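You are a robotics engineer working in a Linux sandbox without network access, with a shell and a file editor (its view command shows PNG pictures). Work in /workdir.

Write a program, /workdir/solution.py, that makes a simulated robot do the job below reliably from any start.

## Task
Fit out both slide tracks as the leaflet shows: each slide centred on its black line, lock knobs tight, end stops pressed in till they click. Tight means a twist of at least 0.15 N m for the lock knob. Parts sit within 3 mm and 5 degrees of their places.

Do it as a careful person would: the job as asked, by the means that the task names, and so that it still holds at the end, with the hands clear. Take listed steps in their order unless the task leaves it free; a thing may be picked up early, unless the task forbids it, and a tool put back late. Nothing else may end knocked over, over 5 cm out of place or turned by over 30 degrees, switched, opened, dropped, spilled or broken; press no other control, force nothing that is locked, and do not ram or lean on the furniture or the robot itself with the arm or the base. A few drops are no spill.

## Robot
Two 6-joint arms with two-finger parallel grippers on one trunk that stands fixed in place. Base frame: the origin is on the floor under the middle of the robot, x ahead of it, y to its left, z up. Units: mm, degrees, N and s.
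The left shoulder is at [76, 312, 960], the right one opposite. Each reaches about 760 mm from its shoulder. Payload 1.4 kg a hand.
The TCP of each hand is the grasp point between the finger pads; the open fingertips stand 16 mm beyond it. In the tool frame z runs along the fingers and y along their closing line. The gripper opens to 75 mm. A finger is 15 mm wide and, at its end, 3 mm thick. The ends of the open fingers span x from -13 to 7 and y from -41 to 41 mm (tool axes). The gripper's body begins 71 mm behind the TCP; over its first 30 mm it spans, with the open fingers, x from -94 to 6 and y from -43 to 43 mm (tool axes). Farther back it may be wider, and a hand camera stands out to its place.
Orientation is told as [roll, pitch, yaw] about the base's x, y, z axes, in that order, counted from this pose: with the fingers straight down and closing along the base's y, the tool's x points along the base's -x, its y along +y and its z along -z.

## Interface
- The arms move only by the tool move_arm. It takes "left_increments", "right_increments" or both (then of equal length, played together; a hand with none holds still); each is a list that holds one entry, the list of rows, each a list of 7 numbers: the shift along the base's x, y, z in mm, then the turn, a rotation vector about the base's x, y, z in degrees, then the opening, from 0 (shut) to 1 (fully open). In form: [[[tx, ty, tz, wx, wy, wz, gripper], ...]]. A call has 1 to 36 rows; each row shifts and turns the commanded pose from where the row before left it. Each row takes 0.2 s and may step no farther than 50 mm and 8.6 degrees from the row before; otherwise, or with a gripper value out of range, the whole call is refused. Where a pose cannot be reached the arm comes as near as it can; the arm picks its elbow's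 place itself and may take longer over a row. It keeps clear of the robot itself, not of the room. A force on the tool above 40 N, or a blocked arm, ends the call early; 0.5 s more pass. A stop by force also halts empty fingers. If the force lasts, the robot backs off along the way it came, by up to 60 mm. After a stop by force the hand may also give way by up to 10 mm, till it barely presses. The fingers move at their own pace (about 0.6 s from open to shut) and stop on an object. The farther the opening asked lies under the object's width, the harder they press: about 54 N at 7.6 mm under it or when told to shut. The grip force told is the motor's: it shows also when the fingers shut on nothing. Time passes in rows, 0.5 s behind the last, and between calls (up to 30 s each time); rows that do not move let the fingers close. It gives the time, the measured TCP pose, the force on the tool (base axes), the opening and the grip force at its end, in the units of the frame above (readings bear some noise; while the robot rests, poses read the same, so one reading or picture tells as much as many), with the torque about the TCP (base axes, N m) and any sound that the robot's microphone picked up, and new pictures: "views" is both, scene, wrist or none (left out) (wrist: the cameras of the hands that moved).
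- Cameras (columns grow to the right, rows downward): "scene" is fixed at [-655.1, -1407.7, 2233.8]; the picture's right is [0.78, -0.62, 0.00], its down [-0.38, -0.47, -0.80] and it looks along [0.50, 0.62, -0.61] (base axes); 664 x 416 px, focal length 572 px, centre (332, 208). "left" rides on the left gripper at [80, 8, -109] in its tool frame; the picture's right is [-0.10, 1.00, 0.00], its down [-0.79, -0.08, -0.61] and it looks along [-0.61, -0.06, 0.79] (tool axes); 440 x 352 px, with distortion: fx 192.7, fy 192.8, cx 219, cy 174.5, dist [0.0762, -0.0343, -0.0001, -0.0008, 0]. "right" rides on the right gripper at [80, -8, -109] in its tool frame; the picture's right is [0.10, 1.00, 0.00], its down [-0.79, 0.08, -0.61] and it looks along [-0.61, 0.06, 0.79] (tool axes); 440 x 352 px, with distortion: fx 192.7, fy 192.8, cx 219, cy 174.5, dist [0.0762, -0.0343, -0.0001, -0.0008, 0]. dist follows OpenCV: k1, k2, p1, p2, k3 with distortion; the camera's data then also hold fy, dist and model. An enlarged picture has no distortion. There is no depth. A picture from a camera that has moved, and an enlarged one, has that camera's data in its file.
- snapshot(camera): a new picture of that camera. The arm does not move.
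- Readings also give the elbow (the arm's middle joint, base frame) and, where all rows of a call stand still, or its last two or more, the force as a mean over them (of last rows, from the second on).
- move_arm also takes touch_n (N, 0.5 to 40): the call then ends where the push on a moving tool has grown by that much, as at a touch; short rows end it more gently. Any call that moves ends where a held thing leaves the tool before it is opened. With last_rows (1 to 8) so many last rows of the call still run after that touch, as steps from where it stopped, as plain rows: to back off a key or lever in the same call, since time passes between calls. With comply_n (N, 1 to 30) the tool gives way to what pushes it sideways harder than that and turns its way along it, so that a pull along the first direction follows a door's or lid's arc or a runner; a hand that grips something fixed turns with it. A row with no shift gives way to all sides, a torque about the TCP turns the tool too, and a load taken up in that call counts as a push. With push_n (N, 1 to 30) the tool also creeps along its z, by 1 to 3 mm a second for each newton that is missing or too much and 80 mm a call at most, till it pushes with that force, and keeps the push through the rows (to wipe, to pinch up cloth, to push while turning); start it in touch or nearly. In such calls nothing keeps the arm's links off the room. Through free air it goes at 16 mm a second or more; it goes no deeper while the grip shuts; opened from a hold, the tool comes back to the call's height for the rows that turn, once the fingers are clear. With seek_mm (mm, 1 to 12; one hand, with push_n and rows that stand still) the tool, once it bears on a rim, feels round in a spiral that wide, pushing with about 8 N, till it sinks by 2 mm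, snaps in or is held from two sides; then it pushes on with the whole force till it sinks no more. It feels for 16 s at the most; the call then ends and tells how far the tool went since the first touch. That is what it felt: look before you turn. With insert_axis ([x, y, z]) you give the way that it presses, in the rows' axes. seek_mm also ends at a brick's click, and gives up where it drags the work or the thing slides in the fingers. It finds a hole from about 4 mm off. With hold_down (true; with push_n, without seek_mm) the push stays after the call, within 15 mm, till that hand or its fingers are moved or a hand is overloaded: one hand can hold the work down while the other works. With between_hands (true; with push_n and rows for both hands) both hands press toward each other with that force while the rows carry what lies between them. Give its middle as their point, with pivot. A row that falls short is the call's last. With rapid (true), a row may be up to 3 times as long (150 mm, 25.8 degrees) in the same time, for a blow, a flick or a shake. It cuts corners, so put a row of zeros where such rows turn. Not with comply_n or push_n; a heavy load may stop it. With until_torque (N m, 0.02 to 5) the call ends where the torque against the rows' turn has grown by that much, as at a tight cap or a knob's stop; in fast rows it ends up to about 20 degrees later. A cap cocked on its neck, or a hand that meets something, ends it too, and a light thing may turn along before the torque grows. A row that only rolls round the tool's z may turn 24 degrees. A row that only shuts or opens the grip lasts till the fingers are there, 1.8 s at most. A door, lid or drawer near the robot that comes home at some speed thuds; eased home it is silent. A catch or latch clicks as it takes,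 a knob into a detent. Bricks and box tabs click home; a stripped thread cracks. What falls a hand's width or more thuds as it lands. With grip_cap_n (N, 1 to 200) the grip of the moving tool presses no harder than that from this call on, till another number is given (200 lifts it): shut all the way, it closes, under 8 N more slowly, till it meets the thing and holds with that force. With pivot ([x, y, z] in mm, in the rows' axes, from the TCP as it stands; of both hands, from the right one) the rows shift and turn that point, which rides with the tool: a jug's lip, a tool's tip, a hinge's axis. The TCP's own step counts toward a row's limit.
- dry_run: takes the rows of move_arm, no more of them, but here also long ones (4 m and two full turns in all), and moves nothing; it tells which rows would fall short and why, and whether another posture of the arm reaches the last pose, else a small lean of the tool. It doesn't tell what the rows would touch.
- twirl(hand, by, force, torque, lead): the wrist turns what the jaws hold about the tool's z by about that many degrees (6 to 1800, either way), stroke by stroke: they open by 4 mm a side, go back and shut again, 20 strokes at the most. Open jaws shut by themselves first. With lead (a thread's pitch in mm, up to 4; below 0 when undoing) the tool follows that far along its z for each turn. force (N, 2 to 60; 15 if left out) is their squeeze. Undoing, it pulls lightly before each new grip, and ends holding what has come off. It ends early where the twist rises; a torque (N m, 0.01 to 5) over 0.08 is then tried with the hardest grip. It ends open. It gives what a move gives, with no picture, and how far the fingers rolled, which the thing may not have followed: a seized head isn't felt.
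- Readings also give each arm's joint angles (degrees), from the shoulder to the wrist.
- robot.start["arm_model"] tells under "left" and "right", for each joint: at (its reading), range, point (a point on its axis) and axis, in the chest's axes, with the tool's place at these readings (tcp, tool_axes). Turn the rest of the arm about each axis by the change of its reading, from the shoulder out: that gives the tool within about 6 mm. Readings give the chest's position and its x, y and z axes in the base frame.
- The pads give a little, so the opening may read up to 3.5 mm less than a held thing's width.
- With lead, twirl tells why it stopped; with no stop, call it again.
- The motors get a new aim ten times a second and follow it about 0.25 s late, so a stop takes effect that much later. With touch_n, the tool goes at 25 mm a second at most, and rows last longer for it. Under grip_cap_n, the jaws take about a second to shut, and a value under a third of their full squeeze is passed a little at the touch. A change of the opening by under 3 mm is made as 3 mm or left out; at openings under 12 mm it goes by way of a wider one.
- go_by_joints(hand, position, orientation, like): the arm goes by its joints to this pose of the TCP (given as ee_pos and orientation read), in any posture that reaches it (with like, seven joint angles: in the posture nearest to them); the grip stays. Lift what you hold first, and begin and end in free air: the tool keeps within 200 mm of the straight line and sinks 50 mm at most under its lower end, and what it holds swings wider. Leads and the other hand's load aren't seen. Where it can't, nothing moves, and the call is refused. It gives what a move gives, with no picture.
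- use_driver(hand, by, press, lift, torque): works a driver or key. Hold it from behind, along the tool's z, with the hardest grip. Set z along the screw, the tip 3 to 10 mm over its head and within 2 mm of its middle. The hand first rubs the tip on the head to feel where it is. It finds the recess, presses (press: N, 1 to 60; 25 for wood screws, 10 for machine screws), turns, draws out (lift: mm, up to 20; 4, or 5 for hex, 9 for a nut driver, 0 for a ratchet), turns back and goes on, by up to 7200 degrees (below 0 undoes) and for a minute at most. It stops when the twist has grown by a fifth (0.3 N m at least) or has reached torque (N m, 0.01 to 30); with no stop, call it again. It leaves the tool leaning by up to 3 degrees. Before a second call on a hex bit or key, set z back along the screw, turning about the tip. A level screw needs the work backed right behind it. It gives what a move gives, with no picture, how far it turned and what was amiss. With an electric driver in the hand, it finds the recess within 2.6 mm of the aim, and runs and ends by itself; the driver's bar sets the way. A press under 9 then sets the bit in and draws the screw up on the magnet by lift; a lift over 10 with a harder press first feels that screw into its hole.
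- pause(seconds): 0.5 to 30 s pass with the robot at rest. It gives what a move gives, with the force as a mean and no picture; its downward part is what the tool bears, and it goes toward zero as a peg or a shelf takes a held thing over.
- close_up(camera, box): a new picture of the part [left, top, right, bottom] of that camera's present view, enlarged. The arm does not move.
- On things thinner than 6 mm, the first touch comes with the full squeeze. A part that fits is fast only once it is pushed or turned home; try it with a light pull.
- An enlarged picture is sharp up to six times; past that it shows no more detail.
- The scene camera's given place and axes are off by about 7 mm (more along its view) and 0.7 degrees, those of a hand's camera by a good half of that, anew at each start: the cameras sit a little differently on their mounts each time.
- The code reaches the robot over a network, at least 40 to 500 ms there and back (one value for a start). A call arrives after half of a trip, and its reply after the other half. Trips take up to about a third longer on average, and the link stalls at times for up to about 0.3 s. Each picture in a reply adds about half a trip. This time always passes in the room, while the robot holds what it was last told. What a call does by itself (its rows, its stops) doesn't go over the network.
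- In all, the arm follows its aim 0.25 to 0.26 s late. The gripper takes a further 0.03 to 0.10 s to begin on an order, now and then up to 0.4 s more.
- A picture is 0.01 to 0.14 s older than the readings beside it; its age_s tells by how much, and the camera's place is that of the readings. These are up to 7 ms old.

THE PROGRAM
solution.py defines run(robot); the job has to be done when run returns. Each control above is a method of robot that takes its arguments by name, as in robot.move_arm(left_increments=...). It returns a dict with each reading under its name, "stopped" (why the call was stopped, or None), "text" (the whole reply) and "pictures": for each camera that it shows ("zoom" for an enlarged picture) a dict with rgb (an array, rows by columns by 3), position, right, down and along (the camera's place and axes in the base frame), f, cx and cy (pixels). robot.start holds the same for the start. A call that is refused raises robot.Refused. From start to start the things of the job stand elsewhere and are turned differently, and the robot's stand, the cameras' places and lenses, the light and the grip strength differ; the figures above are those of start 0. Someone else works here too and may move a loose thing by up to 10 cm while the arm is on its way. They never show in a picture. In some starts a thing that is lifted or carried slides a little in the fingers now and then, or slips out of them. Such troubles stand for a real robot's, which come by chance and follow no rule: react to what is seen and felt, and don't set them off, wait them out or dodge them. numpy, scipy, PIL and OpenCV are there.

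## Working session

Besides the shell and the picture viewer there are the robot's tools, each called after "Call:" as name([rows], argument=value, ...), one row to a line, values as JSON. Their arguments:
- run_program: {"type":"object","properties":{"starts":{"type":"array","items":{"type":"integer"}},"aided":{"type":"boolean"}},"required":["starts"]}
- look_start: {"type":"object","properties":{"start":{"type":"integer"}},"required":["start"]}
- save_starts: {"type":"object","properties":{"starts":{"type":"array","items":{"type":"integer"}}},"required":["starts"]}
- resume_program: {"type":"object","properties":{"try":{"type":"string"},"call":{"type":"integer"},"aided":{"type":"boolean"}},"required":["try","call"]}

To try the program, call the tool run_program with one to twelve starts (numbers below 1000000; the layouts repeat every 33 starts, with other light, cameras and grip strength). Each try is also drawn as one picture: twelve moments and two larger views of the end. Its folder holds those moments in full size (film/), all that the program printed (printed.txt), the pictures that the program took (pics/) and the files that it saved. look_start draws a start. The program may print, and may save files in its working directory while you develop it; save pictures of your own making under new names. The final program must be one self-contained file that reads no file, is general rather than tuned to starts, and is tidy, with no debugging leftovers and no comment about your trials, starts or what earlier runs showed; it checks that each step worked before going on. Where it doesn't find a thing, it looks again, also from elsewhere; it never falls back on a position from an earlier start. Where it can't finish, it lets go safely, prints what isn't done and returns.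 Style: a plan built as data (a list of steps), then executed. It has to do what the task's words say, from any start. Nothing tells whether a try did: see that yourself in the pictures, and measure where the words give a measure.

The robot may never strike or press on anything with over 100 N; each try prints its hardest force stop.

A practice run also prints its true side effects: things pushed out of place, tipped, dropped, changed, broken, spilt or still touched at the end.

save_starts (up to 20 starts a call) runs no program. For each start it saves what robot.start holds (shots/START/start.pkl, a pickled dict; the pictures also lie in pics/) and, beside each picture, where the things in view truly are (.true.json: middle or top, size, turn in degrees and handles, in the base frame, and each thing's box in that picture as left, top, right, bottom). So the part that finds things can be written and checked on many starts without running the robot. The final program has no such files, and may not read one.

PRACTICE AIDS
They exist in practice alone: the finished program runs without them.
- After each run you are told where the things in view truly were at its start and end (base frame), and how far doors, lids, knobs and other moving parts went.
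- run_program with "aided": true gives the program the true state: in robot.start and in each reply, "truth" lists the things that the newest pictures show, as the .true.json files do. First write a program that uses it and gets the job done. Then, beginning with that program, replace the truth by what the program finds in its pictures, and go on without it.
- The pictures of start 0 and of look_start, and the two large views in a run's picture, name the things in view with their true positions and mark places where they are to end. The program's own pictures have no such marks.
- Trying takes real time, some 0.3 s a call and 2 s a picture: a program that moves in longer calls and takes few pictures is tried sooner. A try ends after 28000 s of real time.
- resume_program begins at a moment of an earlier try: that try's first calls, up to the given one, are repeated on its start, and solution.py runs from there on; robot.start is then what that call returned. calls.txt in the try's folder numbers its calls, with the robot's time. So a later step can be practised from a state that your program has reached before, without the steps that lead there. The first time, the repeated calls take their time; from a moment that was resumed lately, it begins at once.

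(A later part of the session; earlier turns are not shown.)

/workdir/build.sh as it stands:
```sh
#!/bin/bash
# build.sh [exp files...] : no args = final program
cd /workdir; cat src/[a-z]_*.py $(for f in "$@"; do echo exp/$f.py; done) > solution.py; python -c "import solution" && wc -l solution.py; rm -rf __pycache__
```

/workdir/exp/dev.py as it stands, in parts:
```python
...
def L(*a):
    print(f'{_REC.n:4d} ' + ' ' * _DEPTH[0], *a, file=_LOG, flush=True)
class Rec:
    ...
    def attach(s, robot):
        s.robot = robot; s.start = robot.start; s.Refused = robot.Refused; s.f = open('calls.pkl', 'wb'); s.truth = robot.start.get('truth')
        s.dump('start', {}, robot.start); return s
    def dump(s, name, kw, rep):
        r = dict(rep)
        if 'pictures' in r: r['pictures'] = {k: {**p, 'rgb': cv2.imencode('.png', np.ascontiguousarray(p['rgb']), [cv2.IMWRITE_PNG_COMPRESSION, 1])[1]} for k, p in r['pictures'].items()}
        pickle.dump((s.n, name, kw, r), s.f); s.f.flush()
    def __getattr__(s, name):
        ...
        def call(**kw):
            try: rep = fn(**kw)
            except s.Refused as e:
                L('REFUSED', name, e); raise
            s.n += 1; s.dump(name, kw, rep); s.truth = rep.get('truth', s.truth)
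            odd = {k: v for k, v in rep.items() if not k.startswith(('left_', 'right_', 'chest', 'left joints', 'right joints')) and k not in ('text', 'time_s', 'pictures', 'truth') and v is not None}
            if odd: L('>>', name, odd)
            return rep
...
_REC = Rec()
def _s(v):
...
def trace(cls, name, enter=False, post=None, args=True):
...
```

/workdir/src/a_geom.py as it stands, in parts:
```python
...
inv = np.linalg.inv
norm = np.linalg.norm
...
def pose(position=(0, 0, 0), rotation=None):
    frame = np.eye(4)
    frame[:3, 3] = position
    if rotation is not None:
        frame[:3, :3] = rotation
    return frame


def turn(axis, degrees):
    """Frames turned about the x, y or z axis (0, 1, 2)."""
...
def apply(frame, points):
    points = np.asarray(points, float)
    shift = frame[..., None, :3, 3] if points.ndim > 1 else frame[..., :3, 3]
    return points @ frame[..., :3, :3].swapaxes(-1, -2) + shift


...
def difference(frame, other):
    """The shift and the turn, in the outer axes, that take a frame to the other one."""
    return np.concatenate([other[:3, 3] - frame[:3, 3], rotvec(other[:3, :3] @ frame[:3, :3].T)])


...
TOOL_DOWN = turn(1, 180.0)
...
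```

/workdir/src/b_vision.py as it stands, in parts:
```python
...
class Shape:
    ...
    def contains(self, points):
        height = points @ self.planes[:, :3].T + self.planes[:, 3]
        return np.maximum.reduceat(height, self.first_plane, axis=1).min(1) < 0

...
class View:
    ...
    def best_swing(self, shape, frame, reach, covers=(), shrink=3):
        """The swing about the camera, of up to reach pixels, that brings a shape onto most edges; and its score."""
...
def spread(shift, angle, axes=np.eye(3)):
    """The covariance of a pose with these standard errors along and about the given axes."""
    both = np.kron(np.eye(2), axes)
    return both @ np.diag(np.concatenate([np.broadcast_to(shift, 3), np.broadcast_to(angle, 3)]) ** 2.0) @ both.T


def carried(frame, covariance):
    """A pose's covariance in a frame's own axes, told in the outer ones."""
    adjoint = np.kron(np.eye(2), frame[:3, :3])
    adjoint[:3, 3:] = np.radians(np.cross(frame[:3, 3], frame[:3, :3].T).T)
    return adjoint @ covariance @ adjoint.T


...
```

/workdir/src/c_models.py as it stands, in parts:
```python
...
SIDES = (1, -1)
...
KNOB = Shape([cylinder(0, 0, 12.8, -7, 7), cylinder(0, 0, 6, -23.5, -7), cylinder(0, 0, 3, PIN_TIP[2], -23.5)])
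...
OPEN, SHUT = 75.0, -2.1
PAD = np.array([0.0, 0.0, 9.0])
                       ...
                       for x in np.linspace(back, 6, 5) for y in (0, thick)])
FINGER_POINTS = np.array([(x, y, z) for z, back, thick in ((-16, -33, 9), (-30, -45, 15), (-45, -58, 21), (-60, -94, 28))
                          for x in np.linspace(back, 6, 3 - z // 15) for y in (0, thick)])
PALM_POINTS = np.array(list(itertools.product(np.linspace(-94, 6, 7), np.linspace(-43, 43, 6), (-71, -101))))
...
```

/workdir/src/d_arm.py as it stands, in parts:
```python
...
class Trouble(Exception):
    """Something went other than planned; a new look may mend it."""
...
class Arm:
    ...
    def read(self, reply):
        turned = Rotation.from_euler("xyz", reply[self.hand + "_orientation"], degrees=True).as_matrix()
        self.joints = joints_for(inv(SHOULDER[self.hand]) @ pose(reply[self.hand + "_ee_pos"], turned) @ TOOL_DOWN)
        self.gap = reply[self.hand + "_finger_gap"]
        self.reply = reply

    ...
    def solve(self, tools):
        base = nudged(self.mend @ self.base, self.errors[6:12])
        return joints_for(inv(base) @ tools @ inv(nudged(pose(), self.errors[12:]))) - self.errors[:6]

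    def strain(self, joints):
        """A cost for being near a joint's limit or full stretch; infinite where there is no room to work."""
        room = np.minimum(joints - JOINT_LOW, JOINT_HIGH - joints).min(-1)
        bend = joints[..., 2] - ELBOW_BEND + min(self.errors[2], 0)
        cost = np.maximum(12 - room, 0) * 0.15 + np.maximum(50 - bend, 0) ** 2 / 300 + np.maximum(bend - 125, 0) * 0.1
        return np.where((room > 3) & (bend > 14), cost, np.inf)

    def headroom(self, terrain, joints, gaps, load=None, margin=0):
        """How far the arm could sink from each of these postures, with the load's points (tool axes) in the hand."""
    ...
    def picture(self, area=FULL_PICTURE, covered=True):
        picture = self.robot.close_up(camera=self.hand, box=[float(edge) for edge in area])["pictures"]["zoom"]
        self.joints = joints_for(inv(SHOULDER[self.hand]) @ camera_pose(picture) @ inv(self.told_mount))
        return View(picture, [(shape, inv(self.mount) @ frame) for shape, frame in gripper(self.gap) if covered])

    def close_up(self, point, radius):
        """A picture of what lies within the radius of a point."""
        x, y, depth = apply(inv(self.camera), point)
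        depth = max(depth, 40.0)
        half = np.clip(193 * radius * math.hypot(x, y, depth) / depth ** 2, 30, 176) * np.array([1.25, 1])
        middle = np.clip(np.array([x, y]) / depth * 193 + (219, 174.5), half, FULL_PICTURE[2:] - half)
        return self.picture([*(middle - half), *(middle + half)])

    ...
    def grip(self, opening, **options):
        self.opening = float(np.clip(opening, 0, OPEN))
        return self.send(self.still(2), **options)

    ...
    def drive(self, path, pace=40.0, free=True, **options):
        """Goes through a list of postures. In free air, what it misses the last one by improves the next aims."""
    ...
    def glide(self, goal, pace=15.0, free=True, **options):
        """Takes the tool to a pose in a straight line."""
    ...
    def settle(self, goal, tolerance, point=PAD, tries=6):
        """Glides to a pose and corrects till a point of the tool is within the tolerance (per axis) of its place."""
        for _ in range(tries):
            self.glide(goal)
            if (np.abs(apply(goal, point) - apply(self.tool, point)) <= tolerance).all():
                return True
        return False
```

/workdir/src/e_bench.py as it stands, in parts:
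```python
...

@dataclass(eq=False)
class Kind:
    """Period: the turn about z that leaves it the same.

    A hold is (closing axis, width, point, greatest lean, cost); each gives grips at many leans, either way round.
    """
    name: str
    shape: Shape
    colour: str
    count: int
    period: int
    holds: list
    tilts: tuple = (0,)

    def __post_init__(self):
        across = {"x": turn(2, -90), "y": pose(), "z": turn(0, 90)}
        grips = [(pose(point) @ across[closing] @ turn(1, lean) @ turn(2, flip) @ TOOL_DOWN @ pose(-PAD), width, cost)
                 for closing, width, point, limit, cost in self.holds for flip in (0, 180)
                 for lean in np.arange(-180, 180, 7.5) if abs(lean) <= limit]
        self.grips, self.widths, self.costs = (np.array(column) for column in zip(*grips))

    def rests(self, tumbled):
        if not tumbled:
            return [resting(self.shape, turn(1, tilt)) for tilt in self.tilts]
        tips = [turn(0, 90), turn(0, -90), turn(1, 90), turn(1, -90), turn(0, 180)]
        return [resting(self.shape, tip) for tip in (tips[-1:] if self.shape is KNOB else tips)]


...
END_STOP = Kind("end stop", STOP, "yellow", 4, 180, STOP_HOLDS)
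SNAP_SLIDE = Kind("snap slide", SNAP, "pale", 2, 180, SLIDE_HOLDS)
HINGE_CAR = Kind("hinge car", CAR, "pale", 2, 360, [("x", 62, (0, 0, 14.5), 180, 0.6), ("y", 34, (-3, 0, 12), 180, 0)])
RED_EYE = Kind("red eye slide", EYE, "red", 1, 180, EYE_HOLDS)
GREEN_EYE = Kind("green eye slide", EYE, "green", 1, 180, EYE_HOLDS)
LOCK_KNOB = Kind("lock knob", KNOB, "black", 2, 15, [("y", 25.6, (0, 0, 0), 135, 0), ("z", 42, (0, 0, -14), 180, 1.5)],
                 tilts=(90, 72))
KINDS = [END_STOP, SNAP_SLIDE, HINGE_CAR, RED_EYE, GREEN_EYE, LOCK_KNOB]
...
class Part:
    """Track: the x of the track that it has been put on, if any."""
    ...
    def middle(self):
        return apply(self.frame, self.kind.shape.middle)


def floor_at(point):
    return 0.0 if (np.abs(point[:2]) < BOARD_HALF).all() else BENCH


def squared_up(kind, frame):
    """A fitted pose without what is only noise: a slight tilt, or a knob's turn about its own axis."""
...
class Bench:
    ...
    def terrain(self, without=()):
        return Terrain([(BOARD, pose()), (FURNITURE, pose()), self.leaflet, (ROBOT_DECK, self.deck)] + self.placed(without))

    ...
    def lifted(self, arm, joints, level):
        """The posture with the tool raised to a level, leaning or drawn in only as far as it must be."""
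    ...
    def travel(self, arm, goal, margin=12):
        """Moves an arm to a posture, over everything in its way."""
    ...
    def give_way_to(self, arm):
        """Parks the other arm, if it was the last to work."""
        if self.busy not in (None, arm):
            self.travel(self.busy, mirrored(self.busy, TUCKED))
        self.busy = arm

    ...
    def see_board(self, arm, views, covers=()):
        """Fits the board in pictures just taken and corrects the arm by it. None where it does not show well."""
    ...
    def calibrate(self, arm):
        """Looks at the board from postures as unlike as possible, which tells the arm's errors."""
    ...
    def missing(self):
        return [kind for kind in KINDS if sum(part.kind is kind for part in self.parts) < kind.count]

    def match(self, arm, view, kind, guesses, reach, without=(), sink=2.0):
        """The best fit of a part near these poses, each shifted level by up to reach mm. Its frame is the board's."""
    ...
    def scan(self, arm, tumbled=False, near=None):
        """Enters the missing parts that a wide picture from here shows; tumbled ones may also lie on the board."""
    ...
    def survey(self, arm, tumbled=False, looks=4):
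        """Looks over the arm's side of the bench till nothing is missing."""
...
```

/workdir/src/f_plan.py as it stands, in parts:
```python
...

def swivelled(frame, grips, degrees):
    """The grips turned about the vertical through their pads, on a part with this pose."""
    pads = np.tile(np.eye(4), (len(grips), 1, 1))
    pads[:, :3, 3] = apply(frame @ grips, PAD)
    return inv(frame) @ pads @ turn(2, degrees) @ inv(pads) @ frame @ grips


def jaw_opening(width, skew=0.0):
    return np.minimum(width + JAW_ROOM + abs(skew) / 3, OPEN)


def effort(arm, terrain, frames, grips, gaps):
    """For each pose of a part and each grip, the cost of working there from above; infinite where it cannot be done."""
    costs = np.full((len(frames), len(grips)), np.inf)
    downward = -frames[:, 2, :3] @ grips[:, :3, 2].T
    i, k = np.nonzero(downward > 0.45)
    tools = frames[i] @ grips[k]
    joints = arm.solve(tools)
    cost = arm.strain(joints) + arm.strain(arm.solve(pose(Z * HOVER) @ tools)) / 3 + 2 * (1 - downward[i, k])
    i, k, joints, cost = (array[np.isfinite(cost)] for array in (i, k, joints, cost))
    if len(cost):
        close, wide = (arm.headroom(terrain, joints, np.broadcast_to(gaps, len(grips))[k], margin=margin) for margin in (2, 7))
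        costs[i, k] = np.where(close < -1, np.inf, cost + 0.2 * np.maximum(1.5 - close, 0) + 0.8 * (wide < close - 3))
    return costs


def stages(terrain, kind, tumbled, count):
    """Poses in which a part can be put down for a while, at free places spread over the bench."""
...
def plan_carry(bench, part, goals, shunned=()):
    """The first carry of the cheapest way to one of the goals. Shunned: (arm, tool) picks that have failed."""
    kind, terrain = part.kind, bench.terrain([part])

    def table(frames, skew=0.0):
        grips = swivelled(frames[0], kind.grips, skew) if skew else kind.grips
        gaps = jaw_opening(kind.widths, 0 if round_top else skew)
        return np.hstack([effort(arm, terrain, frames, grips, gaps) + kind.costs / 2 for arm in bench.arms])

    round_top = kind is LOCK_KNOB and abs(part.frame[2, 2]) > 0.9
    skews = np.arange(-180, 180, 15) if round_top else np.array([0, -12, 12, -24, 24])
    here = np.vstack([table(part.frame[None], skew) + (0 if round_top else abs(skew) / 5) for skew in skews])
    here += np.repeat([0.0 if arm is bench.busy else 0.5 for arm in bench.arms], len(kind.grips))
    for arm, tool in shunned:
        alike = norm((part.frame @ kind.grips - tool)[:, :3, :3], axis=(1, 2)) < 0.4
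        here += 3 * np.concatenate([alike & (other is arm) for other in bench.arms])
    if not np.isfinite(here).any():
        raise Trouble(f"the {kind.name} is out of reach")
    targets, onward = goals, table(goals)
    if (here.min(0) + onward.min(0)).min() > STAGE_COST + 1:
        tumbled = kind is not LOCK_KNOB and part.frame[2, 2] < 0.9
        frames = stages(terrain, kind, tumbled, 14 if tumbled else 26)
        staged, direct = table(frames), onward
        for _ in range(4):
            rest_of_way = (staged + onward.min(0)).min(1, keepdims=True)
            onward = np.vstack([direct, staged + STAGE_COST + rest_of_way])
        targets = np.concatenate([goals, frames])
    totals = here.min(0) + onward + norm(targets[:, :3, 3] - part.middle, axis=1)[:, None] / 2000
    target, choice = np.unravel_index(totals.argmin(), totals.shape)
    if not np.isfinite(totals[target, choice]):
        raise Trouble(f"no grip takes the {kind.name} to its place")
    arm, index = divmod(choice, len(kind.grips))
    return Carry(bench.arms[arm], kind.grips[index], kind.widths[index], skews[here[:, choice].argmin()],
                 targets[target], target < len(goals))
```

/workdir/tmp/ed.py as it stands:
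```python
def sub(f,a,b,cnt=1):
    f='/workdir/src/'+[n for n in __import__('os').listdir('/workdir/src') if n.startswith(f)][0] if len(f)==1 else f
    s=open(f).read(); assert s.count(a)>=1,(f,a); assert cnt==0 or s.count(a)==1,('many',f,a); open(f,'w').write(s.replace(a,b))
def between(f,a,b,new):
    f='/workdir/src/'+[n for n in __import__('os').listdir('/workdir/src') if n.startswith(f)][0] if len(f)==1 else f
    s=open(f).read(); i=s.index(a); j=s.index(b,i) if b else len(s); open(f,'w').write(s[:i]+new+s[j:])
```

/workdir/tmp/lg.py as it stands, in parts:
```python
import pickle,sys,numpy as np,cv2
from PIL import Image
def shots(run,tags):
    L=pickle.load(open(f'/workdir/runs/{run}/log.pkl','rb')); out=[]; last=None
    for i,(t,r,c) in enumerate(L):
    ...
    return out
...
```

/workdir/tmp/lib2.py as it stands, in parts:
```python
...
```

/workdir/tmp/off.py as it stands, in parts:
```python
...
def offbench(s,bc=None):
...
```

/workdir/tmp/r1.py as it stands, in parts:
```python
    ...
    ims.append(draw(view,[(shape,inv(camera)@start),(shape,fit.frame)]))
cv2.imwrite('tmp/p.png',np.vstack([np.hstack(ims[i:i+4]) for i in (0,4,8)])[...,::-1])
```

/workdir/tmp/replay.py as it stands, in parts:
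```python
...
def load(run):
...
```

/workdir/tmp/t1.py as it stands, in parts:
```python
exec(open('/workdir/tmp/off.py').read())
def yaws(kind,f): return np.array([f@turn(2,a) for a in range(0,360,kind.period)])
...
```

```bash
cd /workdir && cat > tmp/t2.py <<'E'
exec(open('/workdir/tmp/off.py').read())
ims=[]
for s in (3,4,5,7,8,11,16,19):
    b=offbench(s)
    b.parts=[p for p in b.parts if p.kind is not END_STOP or 1]
    t=b.terrain(); h=t.maps[0]
    x0,x1,y0,y1=-60,300,100,480
    sub=h[int((x0+640)/2):int((x1+640)/2),int((y0+900)/2):int((y1+900)/2)]
    im=cv2.applyColorMap(np.clip((sub+12)*5,0,255).astype(np.uint8),cv2.COLORMAP_VIRIDIS)[::-1,::-1]
    im=cv2.resize(im,None,fx=2,fy=2,interpolation=cv2.INTER_NEAREST).copy()
    sh=b.arms[1].base[:3,3]
    for r in (550,600,650,680): cv2.circle(im,(int(y1-sh[1]),int(x1-sh[0])),r,(255,255,255),1)
    cv2.putText(im,str(s),(5,20),0,0.7,(0,0,255),2); ims.append(im)
    print(s,[(p.kind.name,p.middle.round(0),round(min(norm((p.middle-a.base[:3,3])[:2]) for a in b.arms))) for p in b.parts if p.kind in(LOCK_KNOB,RED_EYE,GREEN_EYE)])
cv2.imwrite('tmp/p.png',np.vstack([np.hstack(ims[:4]),np.hstack(ims[4:])]))
E
python tmp/t2.py
```

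```text
3 [('green eye slide', array([ -37., -295.,    8.]), 424), ('red eye slide', array([  60., -363.,    8.]), 535), ('lock knob', array([148., 396.,   1.]), 598), ('lock knob', array([  9., 242.,   1.]), 485)]
4 [('green eye slide', array([  96., -350.,    8.]), 566), ('red eye slide', array([ 213., -311.,    8.]), 672), ('lock knob', array([-44., 305.,   1.]), 417), ('lock knob', array([109., 200.,  -2.]), 594)]
5 [('green eye slide', array([ -94., -405.,    8.]), 398), ('red eye slide', array([ 155., -309.,    8.]), 577), ('lock knob', array([107., 348.,   1.]), 517), ('lock knob', array([ 30., 281.,   1.]), 462)]
7 [('green eye slide', array([  71., -328.,    8.]), 526), ('red eye slide', array([ 222., -320.,    8.]), 677), ('lock knob', array([150., 429.,   1.]), 642), ('lock knob', array([171., 232.,   1.]), 622)]
8 [('green eye slide', array([   9., -365.,    8.]), 488), ('red eye slide', array([ 200., -289.,    8.]), 656), ('lock knob', array([ 68., 400.,   1.]), 518), ('lock knob', array([221., 246.,   1.]), 688)]
11 [('green eye slide', array([ 144., -315.,    8.]), 594), ('red eye slide', array([  62., -446.,    8.]), 532), ('lock knob', array([-90., 281.,   1.]), 361), ('lock knob', array([153., 247.,   1.]), 605)]
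16 [('green eye slide', array([ -28., -319.,    8.]), 438), ('red eye slide', array([ 148., -346.,    8.]), 616), ('lock knob', array([ 43., 368.,  -2.]), 494), ('lock knob', array([ 33., 247.,   1.]), 507)]
19 [('green eye slide', array([  -3., -301.,    8.]), 401), ('red eye slide', array([-126., -302.,    8.]), 302), ('lock knob', array([105., 402.,   1.]), 465), ('lock knob', array([253., 229.,   1.]), 661)]
```

View /workdir/tmp/p.png

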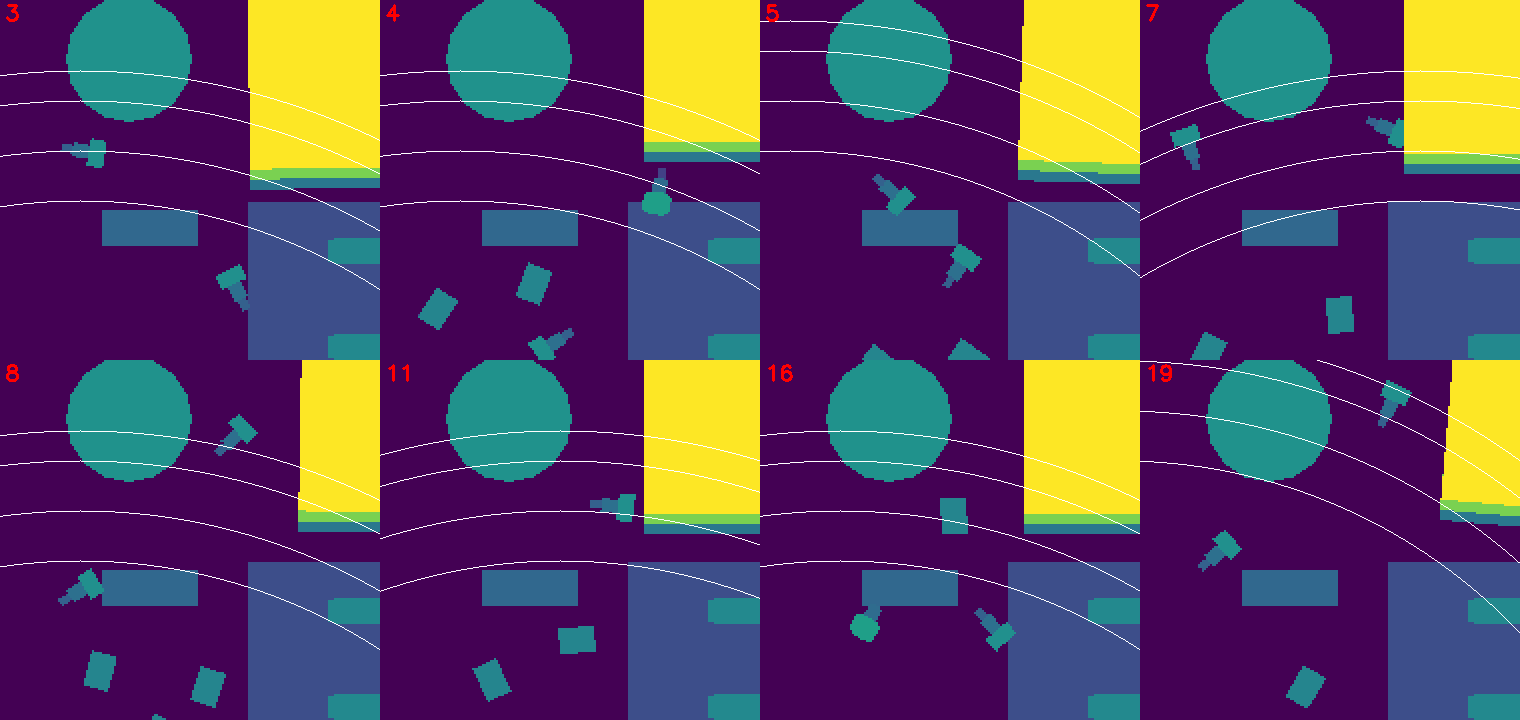

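```bash
cd /workdir && python - <<'E'
exec(open('/workdir/tmp/ed.py').read())
between('e','''    """Period: the turn''','    def rests','''    """Period: the turn about z that leaves it the same. A hold is (closing axis, width, point, greatest lean, cost)."""
    name: str
    shape: Shape
    colour: str
    count: int
    period: int
    holds: list
    tilts: tuple = (0,)

    def __post_init__(self):
        """Lists the grips (the tool in the part's axes) at which the shut fingers touch nothing but the hold."""
        across = {"x": turn(2, -90), "y": pose(), "z": turn(0, 90)}
        grips = [(pose(point) @ across[closing] @ turn(1, lean) @ turn(2, flip) @ TOOL_DOWN @ pose(-PAD), width, cost)
                 for closing, width, point, limit, cost in self.holds for flip in (0, 180)
                 for lean in np.arange(-180, 180, 7.5) if abs(lean) <= limit]
        grips = [(grip, width, cost) for grip, width, cost in grips if not any(
            self.shape.contains(apply(grip, PAD_POINTS + Y * side * (width / 2 + 1))).any() for side in SIDES)]
        self.grips, self.widths, self.costs = (np.array(column) for column in zip(*grips))

''')
sub('c','''FINGER_POINTS = ''','''PAD_POINTS = np.array([(x, 0, z) for z in range(17, -30, -3) for x in np.linspace(0.85 * z - 22, 8, 12)])
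FINGER_POINTS = ''')
between('e','LOCK_KNOB = ','KINDS = ','''KNOB_HOLDS = [("y", 25.6, (0, 0, 0), 180, 0), ("y", 12, (0, 0, -17), 180, 1.5), ("y", 12, (0, 0, -25), 180, 2.5),
              ("z", 42, (0, 0, -14), 180, 1.5)]
LOCK_KNOB = Kind("lock knob", KNOB, "black", 2, 15, KNOB_HOLDS, tilts=(90, 72, 106))
''')
between('f','@dataclass\nclass Carry','def swivelled','''@dataclass
class Carry:
    """One pick and place. Pick and grip are the tool in the part's axes before and after the jaws have shut."""
    arm: Arm
    pick: np.ndarray
    opening: float
    grip: np.ndarray
    width: float
    target: np.ndarray
    final: bool


''')
between('f','def jaw_opening','def effort','''def ways_to_pick(part):
    """Variants of all grips as (picks, openings, grips, added costs).

    A knob can be taken at any roll about its axis; a skewed pick turns the part as the jaws shut; a tight one
    reaches less deep and opens less wide.
    """
    kind, rolls, skews = part.kind, (0,), (0, -12, 12, -24, 24, -36, 36, -48, 48)
    if kind is LOCK_KNOB:
        rolls, skews = (range(0, 360, 15), (0,)) if abs(part.frame[2, 2]) > 0.9 else ((0, -15, 15, -30, 30), skews)
    for roll, skew, tight in itertools.product(rolls, skews, (0, 1)):
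        grips = kind.grips @ pose(-3 * tight * Z)
        slant = math.radians(abs(skew))
        openings = kind.widths / math.cos(slant) + 15 * math.tan(slant) + JAW_ROOM - 6 * tight
        fits = (openings < OPEN + 3) & ((kind.widths < 13) | (abs(skew) < 30))
        costs = np.where(fits, abs(skew) / 6 + 1.5 * tight + abs(roll) / 30 * (len(skews) > 1), np.inf)
        yield swivelled(part.frame, turn(2, roll) @ grips, skew), np.minimum(openings, OPEN), grips, costs


''')
between('f','    kind, terrain = part.kind','    here += np.repeat','''    kind, terrain, cleared = part.kind, bench.terrain(), bench.terrain([part])

    def table(frames):
        gaps = np.minimum(kind.widths + JAW_ROOM, OPEN)
        return np.hstack([effort(arm, cleared, frames, kind.grips, gaps) + kind.costs / 2 for arm in bench.arms])

    picks, openings, grips, costs = (np.array(column) for column in zip(*ways_to_pick(part)))
    here = np.hstack([effort(arm, terrain, part.frame[None], np.vstack(picks), openings.ravel()).reshape(costs.shape)
                      + costs + kind.costs / 2 for arm in bench.arms])
''')
between('f','    for arm, tool in shunned','    if not np.isfinite(here)','''    for arm, tool in shunned:
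        alike = norm((part.frame @ picks - tool)[..., :3, :3], axis=(2, 3)) < 0.4
        here += 3 * np.hstack([alike & (other is arm) for other in bench.arms])
''')
sub('f','stages(terrain, kind, tumbled, 14','stages(cleared, kind, tumbled, 14')
between('f','    return Carry(',None,'''    way = here[:, choice].argmin(), index
    return Carry(bench.arms[arm], picks[way], openings[way], grips[way], kind.widths[index], targets[target],
                 target < len(goals))
''')
sub('tmp/t1.py','''{lean(part.frame@c.grip)}>{lean(c.target@c.grip)}"+(f's{c.skew}' if c.skew else '')+',\'''','''{lean(part.frame@c.pick)}>{lean(c.target@c.grip)}"+(f'(w{c.width:.0f}o{c.opening:.0f})' if kind is LOCK_KNOB or abs(c.opening-c.width-14)>1.5 else '')+',\'''')
E
python -c "
exec(open('tmp/lib2.py').read())
for k in KINDS: print(k.name,[(w,int((k.widths==w).sum())) for w in np.unique(k.widths)])"
python tmp/t1.py 0 3 4 5 7 8 11 16 19| sed -E 's/ (snap|car|green|stop):[^ !(]* / /g'
```

```text
end stop [(np.int64(24), 140), (np.int64(34), 96)]
snap slide [(np.int64(32), 96), (np.int64(34), 96)]
hinge car [(np.int64(34), 96), (np.int64(62), 96)]
red eye slide [(np.int64(10), 34), (np.int64(28), 32), (np.int64(32), 96), (np.int64(34), 96)]
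green eye slide [(np.int64(10), 34), (np.int64(28), 32), (np.int64(32), 96), (np.int64(34), 96)]
lock knob [(np.float64(12.0), 74), (np.float64(25.6), 96), (np.float64(42.0), 96)]
0 40 stop:l0>0 snap:r0>0 car:r15>15 red:r60>60(w28o51) knob:l38>38(w42o56),r37>53(w26o40) knob:l45>45(w42o56),l38>52(w26o40) stop:l53>53
3 14 stop:l15>15 snap:r15>15 car:r23>23 red:r23>23 knob:l15>0(w26o43),r53>37(w26o40) knob:l38>38(w42o56),l37>53(w26o40) stop:r38>38
4 22 stop:l15>15 snap:r8>8 car:r53>53 red:r53>53(w34o58),r0>0 knob:!!OUT OF REACH knob:l38>52(w26o40) stop:l0>0,r0>0
5 15 stop:l8>8 snap:r8>8 car:r0>0 red:r30>30 knob:l0>0(w42o56),r45>45(w26o40) knob:l23>23(w12o26),l37>53(w26o40) stop:r30>30
7 19 stop:l0>0 snap:r0>0 car:r15>15 red:r60>60(w28o51) knob:!!OUT OF REACH knob:l52>52(w26o40),l30>60(w26o40) stop:l23>23
8 24 stop:l15>15 snap:r0>0 car:r8>8 red:r60>60(w28o45) knob:!!OUT OF REACH knob:l30>30(w12o26),l37>53(w26o40) stop:l0>0,r0>0
11 21 stop:l0>0 snap:r0>0 car:r0>0 red:r23>23 knob:l21>15(w26o43),l37>53(w26o40) knob:l0>0(w26o40),l45>45(w26o40) stop:l0>0,r0>0
16 8 stop:l15>15 snap:r23>23 car:r0>0 red:r38>38 knob:l23>23(w12o26),r53>37(w26o40) knob:l20>52(w26o40) stop:r53>53
19 17 stop:r8>8 snap:r30>30(w32o50) car:!!OUT OF REACH red:r0>0 knob:l45>45(w12o26),r45>45(w26o40) knob:l8>8(w26o40),l30>60(w26o40) stop:r15>15
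```

```bash
cd /workdir && cat > tmp/t3.py <<'E'
exec(open('/workdir/tmp/off.py').read())
def why(b,part):
    picks, openings, grips, costs = (np.array(c) for c in zip(*ways_to_pick(part)))
    t=b.terrain(); P=np.vstack(picks); O=openings.ravel(); C=costs.ravel(); W=np.tile(part.kind.widths,len(picks))
    for arm in b.arms:
        T=part.frame@P; q=arm.solve(T); st=arm.strain(q); sh=arm.strain(arm.solve(pose(Z*HOVER)@T))
        d=(-T[:,2,2]>0.45)&np.isfinite(C); ok=d&np.isfinite(st); ok2=ok&np.isfinite(sh)
        print(part.kind.name,part.middle,arm.hand,d.sum(),ok.sum(),ok2.sum())
        if ok2.any():
            h=arm.headroom(t,q[ok2],O[ok2],margin=2); h0=arm.headroom(b.terrain([part]),q[ok2],O[ok2],margin=2)
            for i in np.argsort(-h)[:4]: print('   ',h[i].round(1),h0[i].round(1),q[ok2][i].round(0),lean(T[ok2][i]),W[ok2][i],O[ok2][i].round(),apply(T[ok2][i],PAD))
b=offbench(8); why(b,[p for p in b.parts if p.kind is LOCK_KNOB][1])
b=offbench(19)
for p in b.parts:
    if p.kind is HINGE_CAR: why(b,p)
print([(p.kind.name,p.middle.round()) for p in b.parts])
E
python tmp/t3.py
```

```text
lock knob [221.   246.     0.79] right 5498 0 0
lock knob [221.   246.     0.79] left 5498 169 165
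    -3.0 -3.0 [-7. 81. 37. 16. 32. 46.] 54 12.0 29.0 [213.5  254.04   0.79]
    -3.7 -3.7 [-6. 75. 53.  3. 36. 63.] 58 12.0 28.0 [211.21 255.16   2.37]
    -6.8 -6.8 [-6. 76. 51.  3. 36. 63.] 58 12.0 34.0 [213.5  254.04   0.79]
    -7.4 -7.0 [-8. 76. 48. 10. 28. 63.] 52 12.0 34.0 [213.5  254.04   0.79]
hinge car [-197.   -135.     10.15] right 476 295 291
    -10.9 0.9 [-31.  37. 129.  42. -12.  22.] 30 34 58.0 [-197.52 -132.05   -0.  ]
    -11.1 3.4 [ -3.  39. 124.  46.   6. -11.] 30 62 75.0 [-197.  -135.     2.5]
    -11.4 3.5 [-32.  37. 129.  42. -12.  21.] 30 34 52.0 [-197.26 -133.52    2.6 ]
    -12.0 -0.1 [  3.  37. 126.  45.  10. -17.] 30 62 75.0 [-195.52 -134.74    5.1 ]
hinge car [-197.   -135.     10.15] left 476 31 30
    -124.5 -124.5 [-72.  75.  43.  22.  22.  24.] 45 34 52.0 [-197.89 -129.96    2.12]
    -129.1 -129.1 [-71.  70.  59.   4.  26.  22.] 53 34 52.0 [-197.93 -129.7     1.83]
    -133.5 -133.5 [-74.  71.  52.  14.  13.  13.] 45 34 46.0 [-197.89 -129.96    2.12]
    -135.7 -135.7 [-72.  76.  41.  22.  22.  24.] 45 34 58.0 [-197.52 -132.05    0.  ]
hinge car [  68.   -412.     10.15] right 476 154 132
    2.3 2.3 [ -30.   64.   58.   55.    7. -107.] 8 34 48.0 [  67.33 -414.92    0.  ]
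    1.7 1.7 [ -28.   63.   63.   50.   15. -105.] 15 34 48.0 [  67.33 -414.92    0.  ]
    1.7 1.7 [-37.  69.  46.  59.  14.  66.] 15 34 48.0 [  67.33 -414.92    0.  ]
    1.7 1.7 [-37.  67.  49.  55.  12.  53.] 15 34 52.0 [  67.33 -414.92    0.  ]
hinge car [  68.   -412.     10.15] left 476 0 0
[('snap slide', array([-198., -376.,    0.])), ('hinge car', array([-197., -135.,   10.])), ('green eye slide', array([  -3., -301.,    8.])), ('snap slide', array([ -35., -460.,    0.])), ('hinge car', array([  68., -412.,   10.])), ('red eye slide', array([-126., -302.,    8.])), ('lock knob', array([105., 402.,   1.])), ('lock knob', array([253., 229.,   1.])), ('end stop', array([-138.,  360.,   -0.])), ('end stop', array([-86., 346.,  -0.])), ('end stop', array([-28., 313.,  -0.])), ('end stop', array([-144.,  299.,   -0.]))]
```

```bash
cd /workdir && python - <<'E'
exec(open('/workdir/tmp/ed.py').read())
sub('c','for x in np.linspace(back, 6, 3 - z // 15) for y in (0, thick)])','for x in np.linspace(back + 3, 3, 3 - z // 15) for y in (5, thick - 3)])')
sub('f','''np.where(close < -1, np.inf, cost + 0.2 * np.maximum(1.5 - close, 0) + 0.8 * (wide < close - 3))''',
'''cost + np.interp(close, (-4, -1, 1.5), (6, 0.5, 0), left=np.inf) + 0.8 * (wide < close - 3)''')
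E
cat > src/g_hands.py <<'E'


# ---------------------------------------------------------------- picking up, carrying and putting down

class Replan(Trouble):
    """Things are not as the plan took them to be, but they have been seen anew."""


def reach_of(kind):
    return norm(kind.shape.corners - kind.shape.middle, axis=1).max()


class Hands(Bench):
    def see_all(self, arm, point):
        """Corrects the arm by the board, seen wide and enlarged about a point. Gives the enlarged view."""
        views = [arm.picture(), arm.close_up(point, 50)]
        self.see_board(arm, views)
        return views[1]

    def locate(self, arm, part, view=None, reach=10):
        """Finds a lying part again near where it was. If it is not there, it is no longer known."""
        kind, view = part.kind, view or arm.close_up(part.middle, reach_of(part.kind) + 18)
        fit = self.match(arm, view, kind, [part.frame], reach, [part])
        if fit.score < 0.72:
            level = pose(part.middle * [1, 1, 0] + Z * floor_at(part.middle))
            guesses = [level @ turn(2, yaw) @ rest for rest in kind.rests(False) for yaw in range(0, 360, 15)]
            fit = max(fit, self.match(arm, view, kind, guesses, 22, [part]), key=lambda fit: fit.merit)
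        if fit.score < 0.5:
            return False
        part.frame = squared_up(kind, fit.frame)
        if kind.period == 180 and fit.frame[:3, 0] @ part.frame[:3, 0] < 0:
            part.frame = part.frame @ turn(2, 180)
        return True

    def lose(self, arm, part):
        """Forgets a part and seeks it again, first from where the hand is."""
        near = part.middle
        self.parts.remove(part)
        self.scan(arm, True, near)
        for searcher in sorted(self.arms, key=lambda other: other is not arm):
            self.survey(searcher, True)
        raise Replan(f"the {part.kind.name} was not where it had been")

    def hover(self, arm, tool, height=HOVER):
        self.travel(arm, arm.solve(pose(Z * height) @ tool))

    def withdraw(self, arm, height=HOVER):
        """Raises the tool from the work."""
        arm.drive([self.lifted(arm, arm.joints, arm.tool[2, 3] + rise) for rise in (12, height)], pace=20, free=False)

    def see_load(self, arm, view=None):
        """Finds how the held part sits in the fingers."""
        kind, back = arm.load.kind, inv(arm.mount)
        view = view or arm.close_up(apply(arm.tool @ arm.held, kind.shape.middle), reach_of(kind) + 14)

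        def fitted(held, shift, angle):
            covariance = carried(inv(held) @ pose(PAD), spread((shift, 0.5, shift), (angle / 4, angle, angle / 4)))
            return fit_shape([view], kind.shape, back @ held, covariance)

        fit = fitted(arm.held, 2.5, 3)
        if fit.score < 0.7:
            starts = [pose(PAD) @ turn(1, tilt) @ turn(2, skew) @ pose(shift * X - PAD) @ arm.held
                      for tilt in range(-60, 61, 10) for skew in (0, -15, 15) for shift in (0, -6, 6)]
            swings = sorted(((*view.best_swing(kind.shape, back @ start, 20), start) for start in starts), key=lambda s: -s[1])
            fit = max([fit] + [fitted(arm.mount @ swing @ back @ start, 5, 12) for swing, _, start in swings[:5]],
                      key=lambda fit: fit.merit)
        if fit.score < 0.45:
            return False
        arm.held = arm.mount @ fit.frame
        return True

    def pick(self, part, carry):
        """Takes a part and lifts it."""
        arm, before = carry.arm, part.frame
        self.give_way_to(arm)
        arm.opening = carry.opening
        self.hover(arm, part.frame @ carry.pick)
        if not self.locate(arm, part):
            self.lose(arm, part)
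        tool = part.frame @ carry.pick
        change = difference(before @ carry.pick, tool)
        if norm(change[:3]) > 9 or norm(change[3:]) > 9 or not np.isfinite(arm.solve(tool)).all():
            raise Replan(f"the {part.kind.name} lies otherwise than it seemed to")
        arm.glide(pose(Z * 22) @ tool)
        arm.settle(tool, 1.3, tries=4)
        arm.grip(0)
        if not carry.width - 5 < arm.gap < carry.width + 6:
            arm.grip(carry.opening)
            self.withdraw(arm)
            raise Trouble(f"the fingers did not shut on the {part.kind.name}")
        arm.load, arm.held = part, inv(carry.grip)
        arm.held[[0, 2], 3] += (apply(inv(arm.tool) @ tool, PAD) - PAD)[[0, 2]]
        self.withdraw(arm)
        self.check_load(arm)
        self.see_load(arm)

    def check_load(self, arm):
        if arm.gap < 4:
            part, arm.load = arm.load, None
            part.frame = arm.tool @ arm.held
            self.lose(arm, part)

    def bring_over(self, arm, target, on_board):
        """Brings the load over a pose and looks at both. Gives the tool's pose that puts it there."""
        self.hover(arm, target @ inv(arm.held), 30)
        self.check_load(arm)
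        self.see_load(arm, self.see_all(arm, apply(target, Z * 25)) if on_board else None)
        return target @ inv(arm.held)

    def let_go(self, arm, opening):
        part, arm.load = arm.load, None
        part.frame = squared_up(part.kind, arm.tool @ arm.held)
        arm.grip(opening)
        self.withdraw(arm)
        return part

    def put_down(self, carry):
        """Stands the load at the carry's target, lets go and looks where it is."""
        arm, on_board = carry.arm, floor_at(carry.target[:3, 3]) == 0
        tool = self.bring_over(arm, carry.target, on_board)
        arm.settle(pose(Z * 5) @ tool, (0.9, 0.9, 1.5) if carry.final else 3, tries=4)
        arm.glide(pose(-Z) @ tool, pace=4, free=False)
        part = self.let_go(arm, carry.width + JAW_ROOM)
        if not self.locate(arm, part, self.see_all(arm, part.middle) if on_board else None):
            self.lose(arm, part)

    def fetch(self, part, target):
        """Picks a part in a grip with which it can be put at the target, by way of stages if need be."""
        goals = target @ turn(2, np.arange(0, 360, part.kind.period))
        for _ in range(8):
            carry = plan_carry(self, part, goals)
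            self.pick(part, carry)
            if carry.final:
                return carry
            self.put_down(carry)
        raise Trouble(f"the {part.kind.name} does not come to lie so that it can be taken")
E
cat >> exp/dev.py <<'E'
trace(Hands, 'pick', True); trace(Hands, 'put_down', True); trace(Hands, 'locate', post=lambda s, r, arm, part, *a, **k: _s(part) + _truth(s, part))
trace(Hands, 'see_load', post=lambda s, r, arm, *a: _s(arm.held) + ' -> ' + _s(arm.tool @ arm.held) + _truth(s, Part(arm.load.kind, arm.tool @ arm.held)))
trace(Hands, 'lose'); trace(Arm, 'settle', args=False)
_plan = plan_carry
def plan_carry(b, part, *a, **k):
    t = time.time(); c = _plan(b, part, *a, **k)
    L('PLAN', _s(part), c.arm.hand, 'w', c.width, 'o', round(c.opening), 'lean', _lean(part.frame @ c.pick), '>', _lean(c.target @ c.grip), 'to', _s(c.target), c.final, f'{time.time() - t:.1f}s')
    return c
def _lean(t): return round(math.degrees(math.acos(np.clip(-t[2, 2], -1, 1))))
_fs = fit_shape
def fit_shape(views, shape, *a, **k):
    f = _fs(views, shape, *a, **k); _LAST[0] = f; return f
_LAST = [None]
def _truth(b, part):
    s = f' last {_LAST[0].score:.2f}/{_LAST[0].count}'
    if not _REC.truth: return s
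    c = inv(b.deck)[:3, 3]; c = np.array([round((c[0] - 10) / 50) * 50 + 10, round(c[1] / 50) * 50, 752])
    ts = [t for t in _REC.truth if t['name'] in part.kind.name]
    if not ts: return s
    t = min(ts, key=lambda t: norm(np.array(t['centre']) - c - part.middle))
    return s + f" TRUTH d{(part.middle - np.array(t['centre']) + c).round(1)} yaw {t['yaw']} tilt {t['tilt']}"
class _P(pickle.Pickler):
    def persistent_id(s, o):
        if o is _REC or isinstance(o, Rec): return '_REC'
        if isinstance(o, (Kind, Shape)): return next((n for n, v in globals().items() if v is o), None)
class _U(pickle.Unpickler):
    def persistent_load(s, n): return globals()[n]
    def find_class(s, m, n): return globals()[n] if n in globals() and isinstance(globals()[n], type) else super().find_class(m, n)
def _flat(o): return {k: v for k, v in o.__dict__.items()}
def save(b, note='', **extra):
    ix = lambda lst, o: next((i for i, x in enumerate(lst) if x is o), None)
    arms = [{**_flat(a), 'load': ix(b.parts, a.load), 'reply': {k: v for k, v in a.reply.items() if k != 'pictures'}} for a in b.arms]
    st = {**_flat(b), 'arms': arms, 'parts': [_flat(p) for p in b.parts], 'busy': ix(b.arms, b.busy)}
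    with open(f'state_{_REC.n}.pkl', 'wb') as f: _P(f).dump((st, extra))
    L('SAVED', note, f'[real {time.time() - _T0:.0f}]')
def restore(cls, run, n):
    st, extra = _U(open(f'/workdir/runs/{run}/state_{n}.pkl', 'rb')).load(); _REC.n = n
    b = cls.__new__(cls); b.__dict__.update(st); b.parts = [Part(**p) for p in st['parts']]; b.arms = []
    for d in st['arms']:
        a = Arm.__new__(Arm); a.__dict__.update(d); a.load = None if d['load'] is None else b.parts[d['load']]; b.arms.append(a)
    b.busy = None if st['busy'] is None else b.arms[st['busy']]
    return b, extra
E
sed -i "s/odd = {k: v for k, v in rep.items() if not k.startswith(/odd = {k: v for k, v in rep.items() if 'of its own' not in k and not k.startswith(/" exp/dev.py
cat > exp/s2.py <<'E'
def run(robot):
    b=Hands(_REC.attach(robot))
    try:
        for arm in b.arms:
            b.calibrate(arm); b.survey(arm)
        save(b,'surveyed '+str([k.name for k in b.missing()]))
        for kind,x in ((HINGE_CAR,-48),(SNAP_SLIDE,48)):
            part=min((p for p in b.parts if p.kind is kind),key=lambda p:norm(p.middle-(x,-180,0)))
            c=b.fetch(part,pose([x,-166-kind.shape.corners[:,0].max(),0])@turn(2,-90))
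            b.put_down(c); save(b,kind.name)
        part=min((p for p in b.parts if p.kind is END_STOP),key=lambda p:norm(p.middle-(-48,128,0)))
        c=b.fetch(part,pose([-48,128,0])@turn(2,-90)); b.bring_over(c.arm,c.target,True); save(b,'stop',target=c.target)
    except Exception: L(traceback.format_exc())
    print('missing',[k.name for k in b.missing()],'real',round(time.time()-_T0))
E
./build.sh dev s2
```

```text
1500 solution.py
```

Call:
run_program(starts=[12,1,4], aided=true)

```text
start 12: the program ran to its end; ended at 17 s after 9 calls; force stops 0; side effects: none; picture: runs/009_start12/film.png
truly, at the start (base frame, mm): snap slide middle [462.0, -490.0, 752.0], turned -88.0 degrees; hinge car middle [573.0, -433.0, 762.0], turned 137.0 degrees; eye slide middle [285.0, -465.0, 760.0], turned 62.0 degrees; snap slide middle [301.0, -269.0, 752.0], turned -101.0 degrees; hinge car middle [370.0, -474.0, 762.0], turned 126.0 degrees; eye slide middle [370.0, -348.0, 760.0], turned 7.0 degrees; lock knob middle [607.0, 370.0, 752.0], turned 13.0 degrees; lock knob middle [500.0, 242.0, 753.0], turned -4.0 degrees; end stop middle [262.0, 299.0, 751.0], turned -10.0 degrees; end stop middle [359.0, 274.0, 751.0], turned 138.0 degrees; end stop middle [435.0, 243.0, 751.0], turned -124.0 degrees; end stop middle [479.0, 331.0, 751.0], turned -108.0 degrees; hood bow middle [440.0, -579.0, 836.0], turned 0.0 degrees; slide track leaflet middle [684.0, -11.0, 873.0], turned -94.0 degrees
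truly, at the end (base frame, mm): snap slide middle [462.0, -490.0, 752.0], turned -88.0 degrees; hinge car middle [573.0, -433.0, 762.0], turned 137.0 degrees; eye slide middle [285.0, -465.0, 760.0], turned 62.0 degrees; snap slide middle [301.0, -269.0, 752.0], turned -101.0 degrees; hinge car middle [370.0, -474.0, 762.0], turned 126.0 degrees; eye slide middle [370.0, -348.0, 760.0], turned 7.0 degrees; lock knob middle [607.0, 370.0, 752.0], turned 13.0 degrees; lock knob middle [500.0, 242.0, 753.0], turned -4.0 degrees; end stop middle [262.0, 299.0, 751.0], turned -10.0 degrees; end stop middle [359.0, 274.0, 751.0], turned 138.0 degrees; end stop middle [435.0, 243.0, 751.0], turned -124.0 degrees; end stop middle [479.0, 331.0, 751.0], turned -108.0 degrees; slide track leaflet middle [684.0, -11.0, 873.0], turned -94.0 degrees
missing ['end stop', 'snap slide', 'hinge car', 'red eye slide', 'green eye slide', 'lock knob'] real 18

start 1: the program ran to its end; ended at 317 s after 140 calls; force stops 0; side effects: none; picture: runs/009_start1/film.png
truly, at the start (base frame, mm): snap slide middle [353.0, -298.0, 752.0], turned -95.0 degrees; hinge car middle [391.0, -221.0, 762.0], turned 42.0 degrees; eye slide middle [528.0, -456.0, 760.0], turned -33.0 degrees; snap slide middle [414.0, -460.0, 752.0], turned -140.0 degrees; hinge car middle [405.0, -379.0, 762.0], turned 22.0 degrees; eye slide middle [636.0, -348.0, 760.0], turned -76.0 degrees; lock knob middle [637.0, 364.0, 752.0], turned 74.0 degrees; lock knob middle [693.0, 260.0, 752.0], turned 75.0 degrees; end stop middle [422.0, 96.0, 751.0], turned 139.0 degrees; end stop middle [490.0, 256.0, 751.0], turned -148.0 degrees; end stop middle [548.0, 230.0, 751.0], turned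 146.0 degrees; end stop middle [558.0, 335.0, 751.0], turned -123.0 degrees
truly, at the end (base frame, mm): snap slide middle [615.0, -229.0, 764.0], turned -89.0 degrees; hinge car middle [511.0, -247.0, 774.0], turned -90.0 degrees; eye slide middle [528.0, -456.0, 760.0], turned -33.0 degrees; snap slide middle [414.0, -460.0, 752.0], turned -140.0 degrees; hinge car middle [405.0, -379.0, 762.0], turned 22.0 degrees; eye slide middle [636.0, -348.0, 760.0], turned -76.0 degrees; lock knob middle [637.0, 364.0, 752.0], turned 74.0 degrees; lock knob middle [693.0, 260.0, 752.0], turned 75.0 degrees; end stop middle [422.0, 96.0, 751.0], turned 139.0 degrees; end stop middle [490.0, 256.0, 751.0], turned -148.0 degrees; end stop middle [548.0, 230.0, 751.0], turned 146.0 degrees; end stop middle [558.0, 335.0, 751.0], turned -123.0 degrees; hood bow middle [540.0, -579.0, 836.0], turned 0.0 degrees; hood bow middle [540.0, -651.0, 836.0], turned 0.0 degrees; deck screw box middle [820.0, -510.0, 762.0], turned -90.0 degrees; slide track leaflet middle [779.0, -39.0, 873.0], turned -89.0 degrees
missing [] real 327

start 4: the program ran to its end; ended at 42 s after 17 calls; force stops 0; side effects: none; picture: runs/009_start4/film.png
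truly, at the start (base frame, mm): snap slide middle [323.0, -35.0, 752.0], turned -44.0 degrees; hinge car middle [339.0, -272.0, 762.0], turned -174.0 degrees; eye slide middle [606.0, -450.0, 760.0], turned 168.0 degrees; snap slide middle [348.0, -336.0, 752.0], turned 28.0 degrees; hinge car middle [618.0, -546.0, 762.0], turned -138.0 degrees; eye slide middle [723.0, -411.0, 760.0], turned 26.0 degrees; lock knob middle [466.0, 205.0, 752.0], turned -147.0 degrees; lock knob middle [619.0, 100.0, 750.0], turned -101.0 degrees; end stop middle [353.0, 142.0, 751.0], turned -90.0 degrees; end stop middle [368.0, 326.0, 751.0], turned -170.0 degrees; end stop middle [525.0, 225.0, 751.0], turned -111.0 degrees; end stop middle [500.0, 321.0, 751.0], turned -123.0 degrees
truly, at the end (base frame, mm): snap slide middle [323.0, -35.0, 752.0], turned -44.0 degrees; hinge car middle [339.0, -272.0, 762.0], turned -174.0 degrees; eye slide middle [606.0, -450.0, 760.0], turned 168.0 degrees; snap slide middle [348.0, -336.0, 752.0], turned 28.0 degrees; hinge car middle [618.0, -546.0, 762.0], turned -138.0 degrees; eye slide middle [723.0, -411.0, 760.0], turned 26.0 degrees; lock knob middle [466.0, 205.0, 752.0], turned -147.0 degrees; lock knob middle [619.0, 100.0, 750.0], turned -101.0 degrees; end stop middle [353.0, 142.0, 751.0], turned -90.0 degrees; end stop middle [368.0, 326.0, 751.0], turned -170.0 degrees; end stop middle [525.0, 225.0, 751.0], turned -111.0 degrees; end stop middle [500.0, 321.0, 751.0], turned -123.0 degrees; slide track leaflet middle [747.0, -100.0, 873.0], turned -90.0 degrees
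missing ['end stop', 'snap slide', 'hinge car', 'red eye slide', 'green eye slide', 'lock knob'] real 40
```

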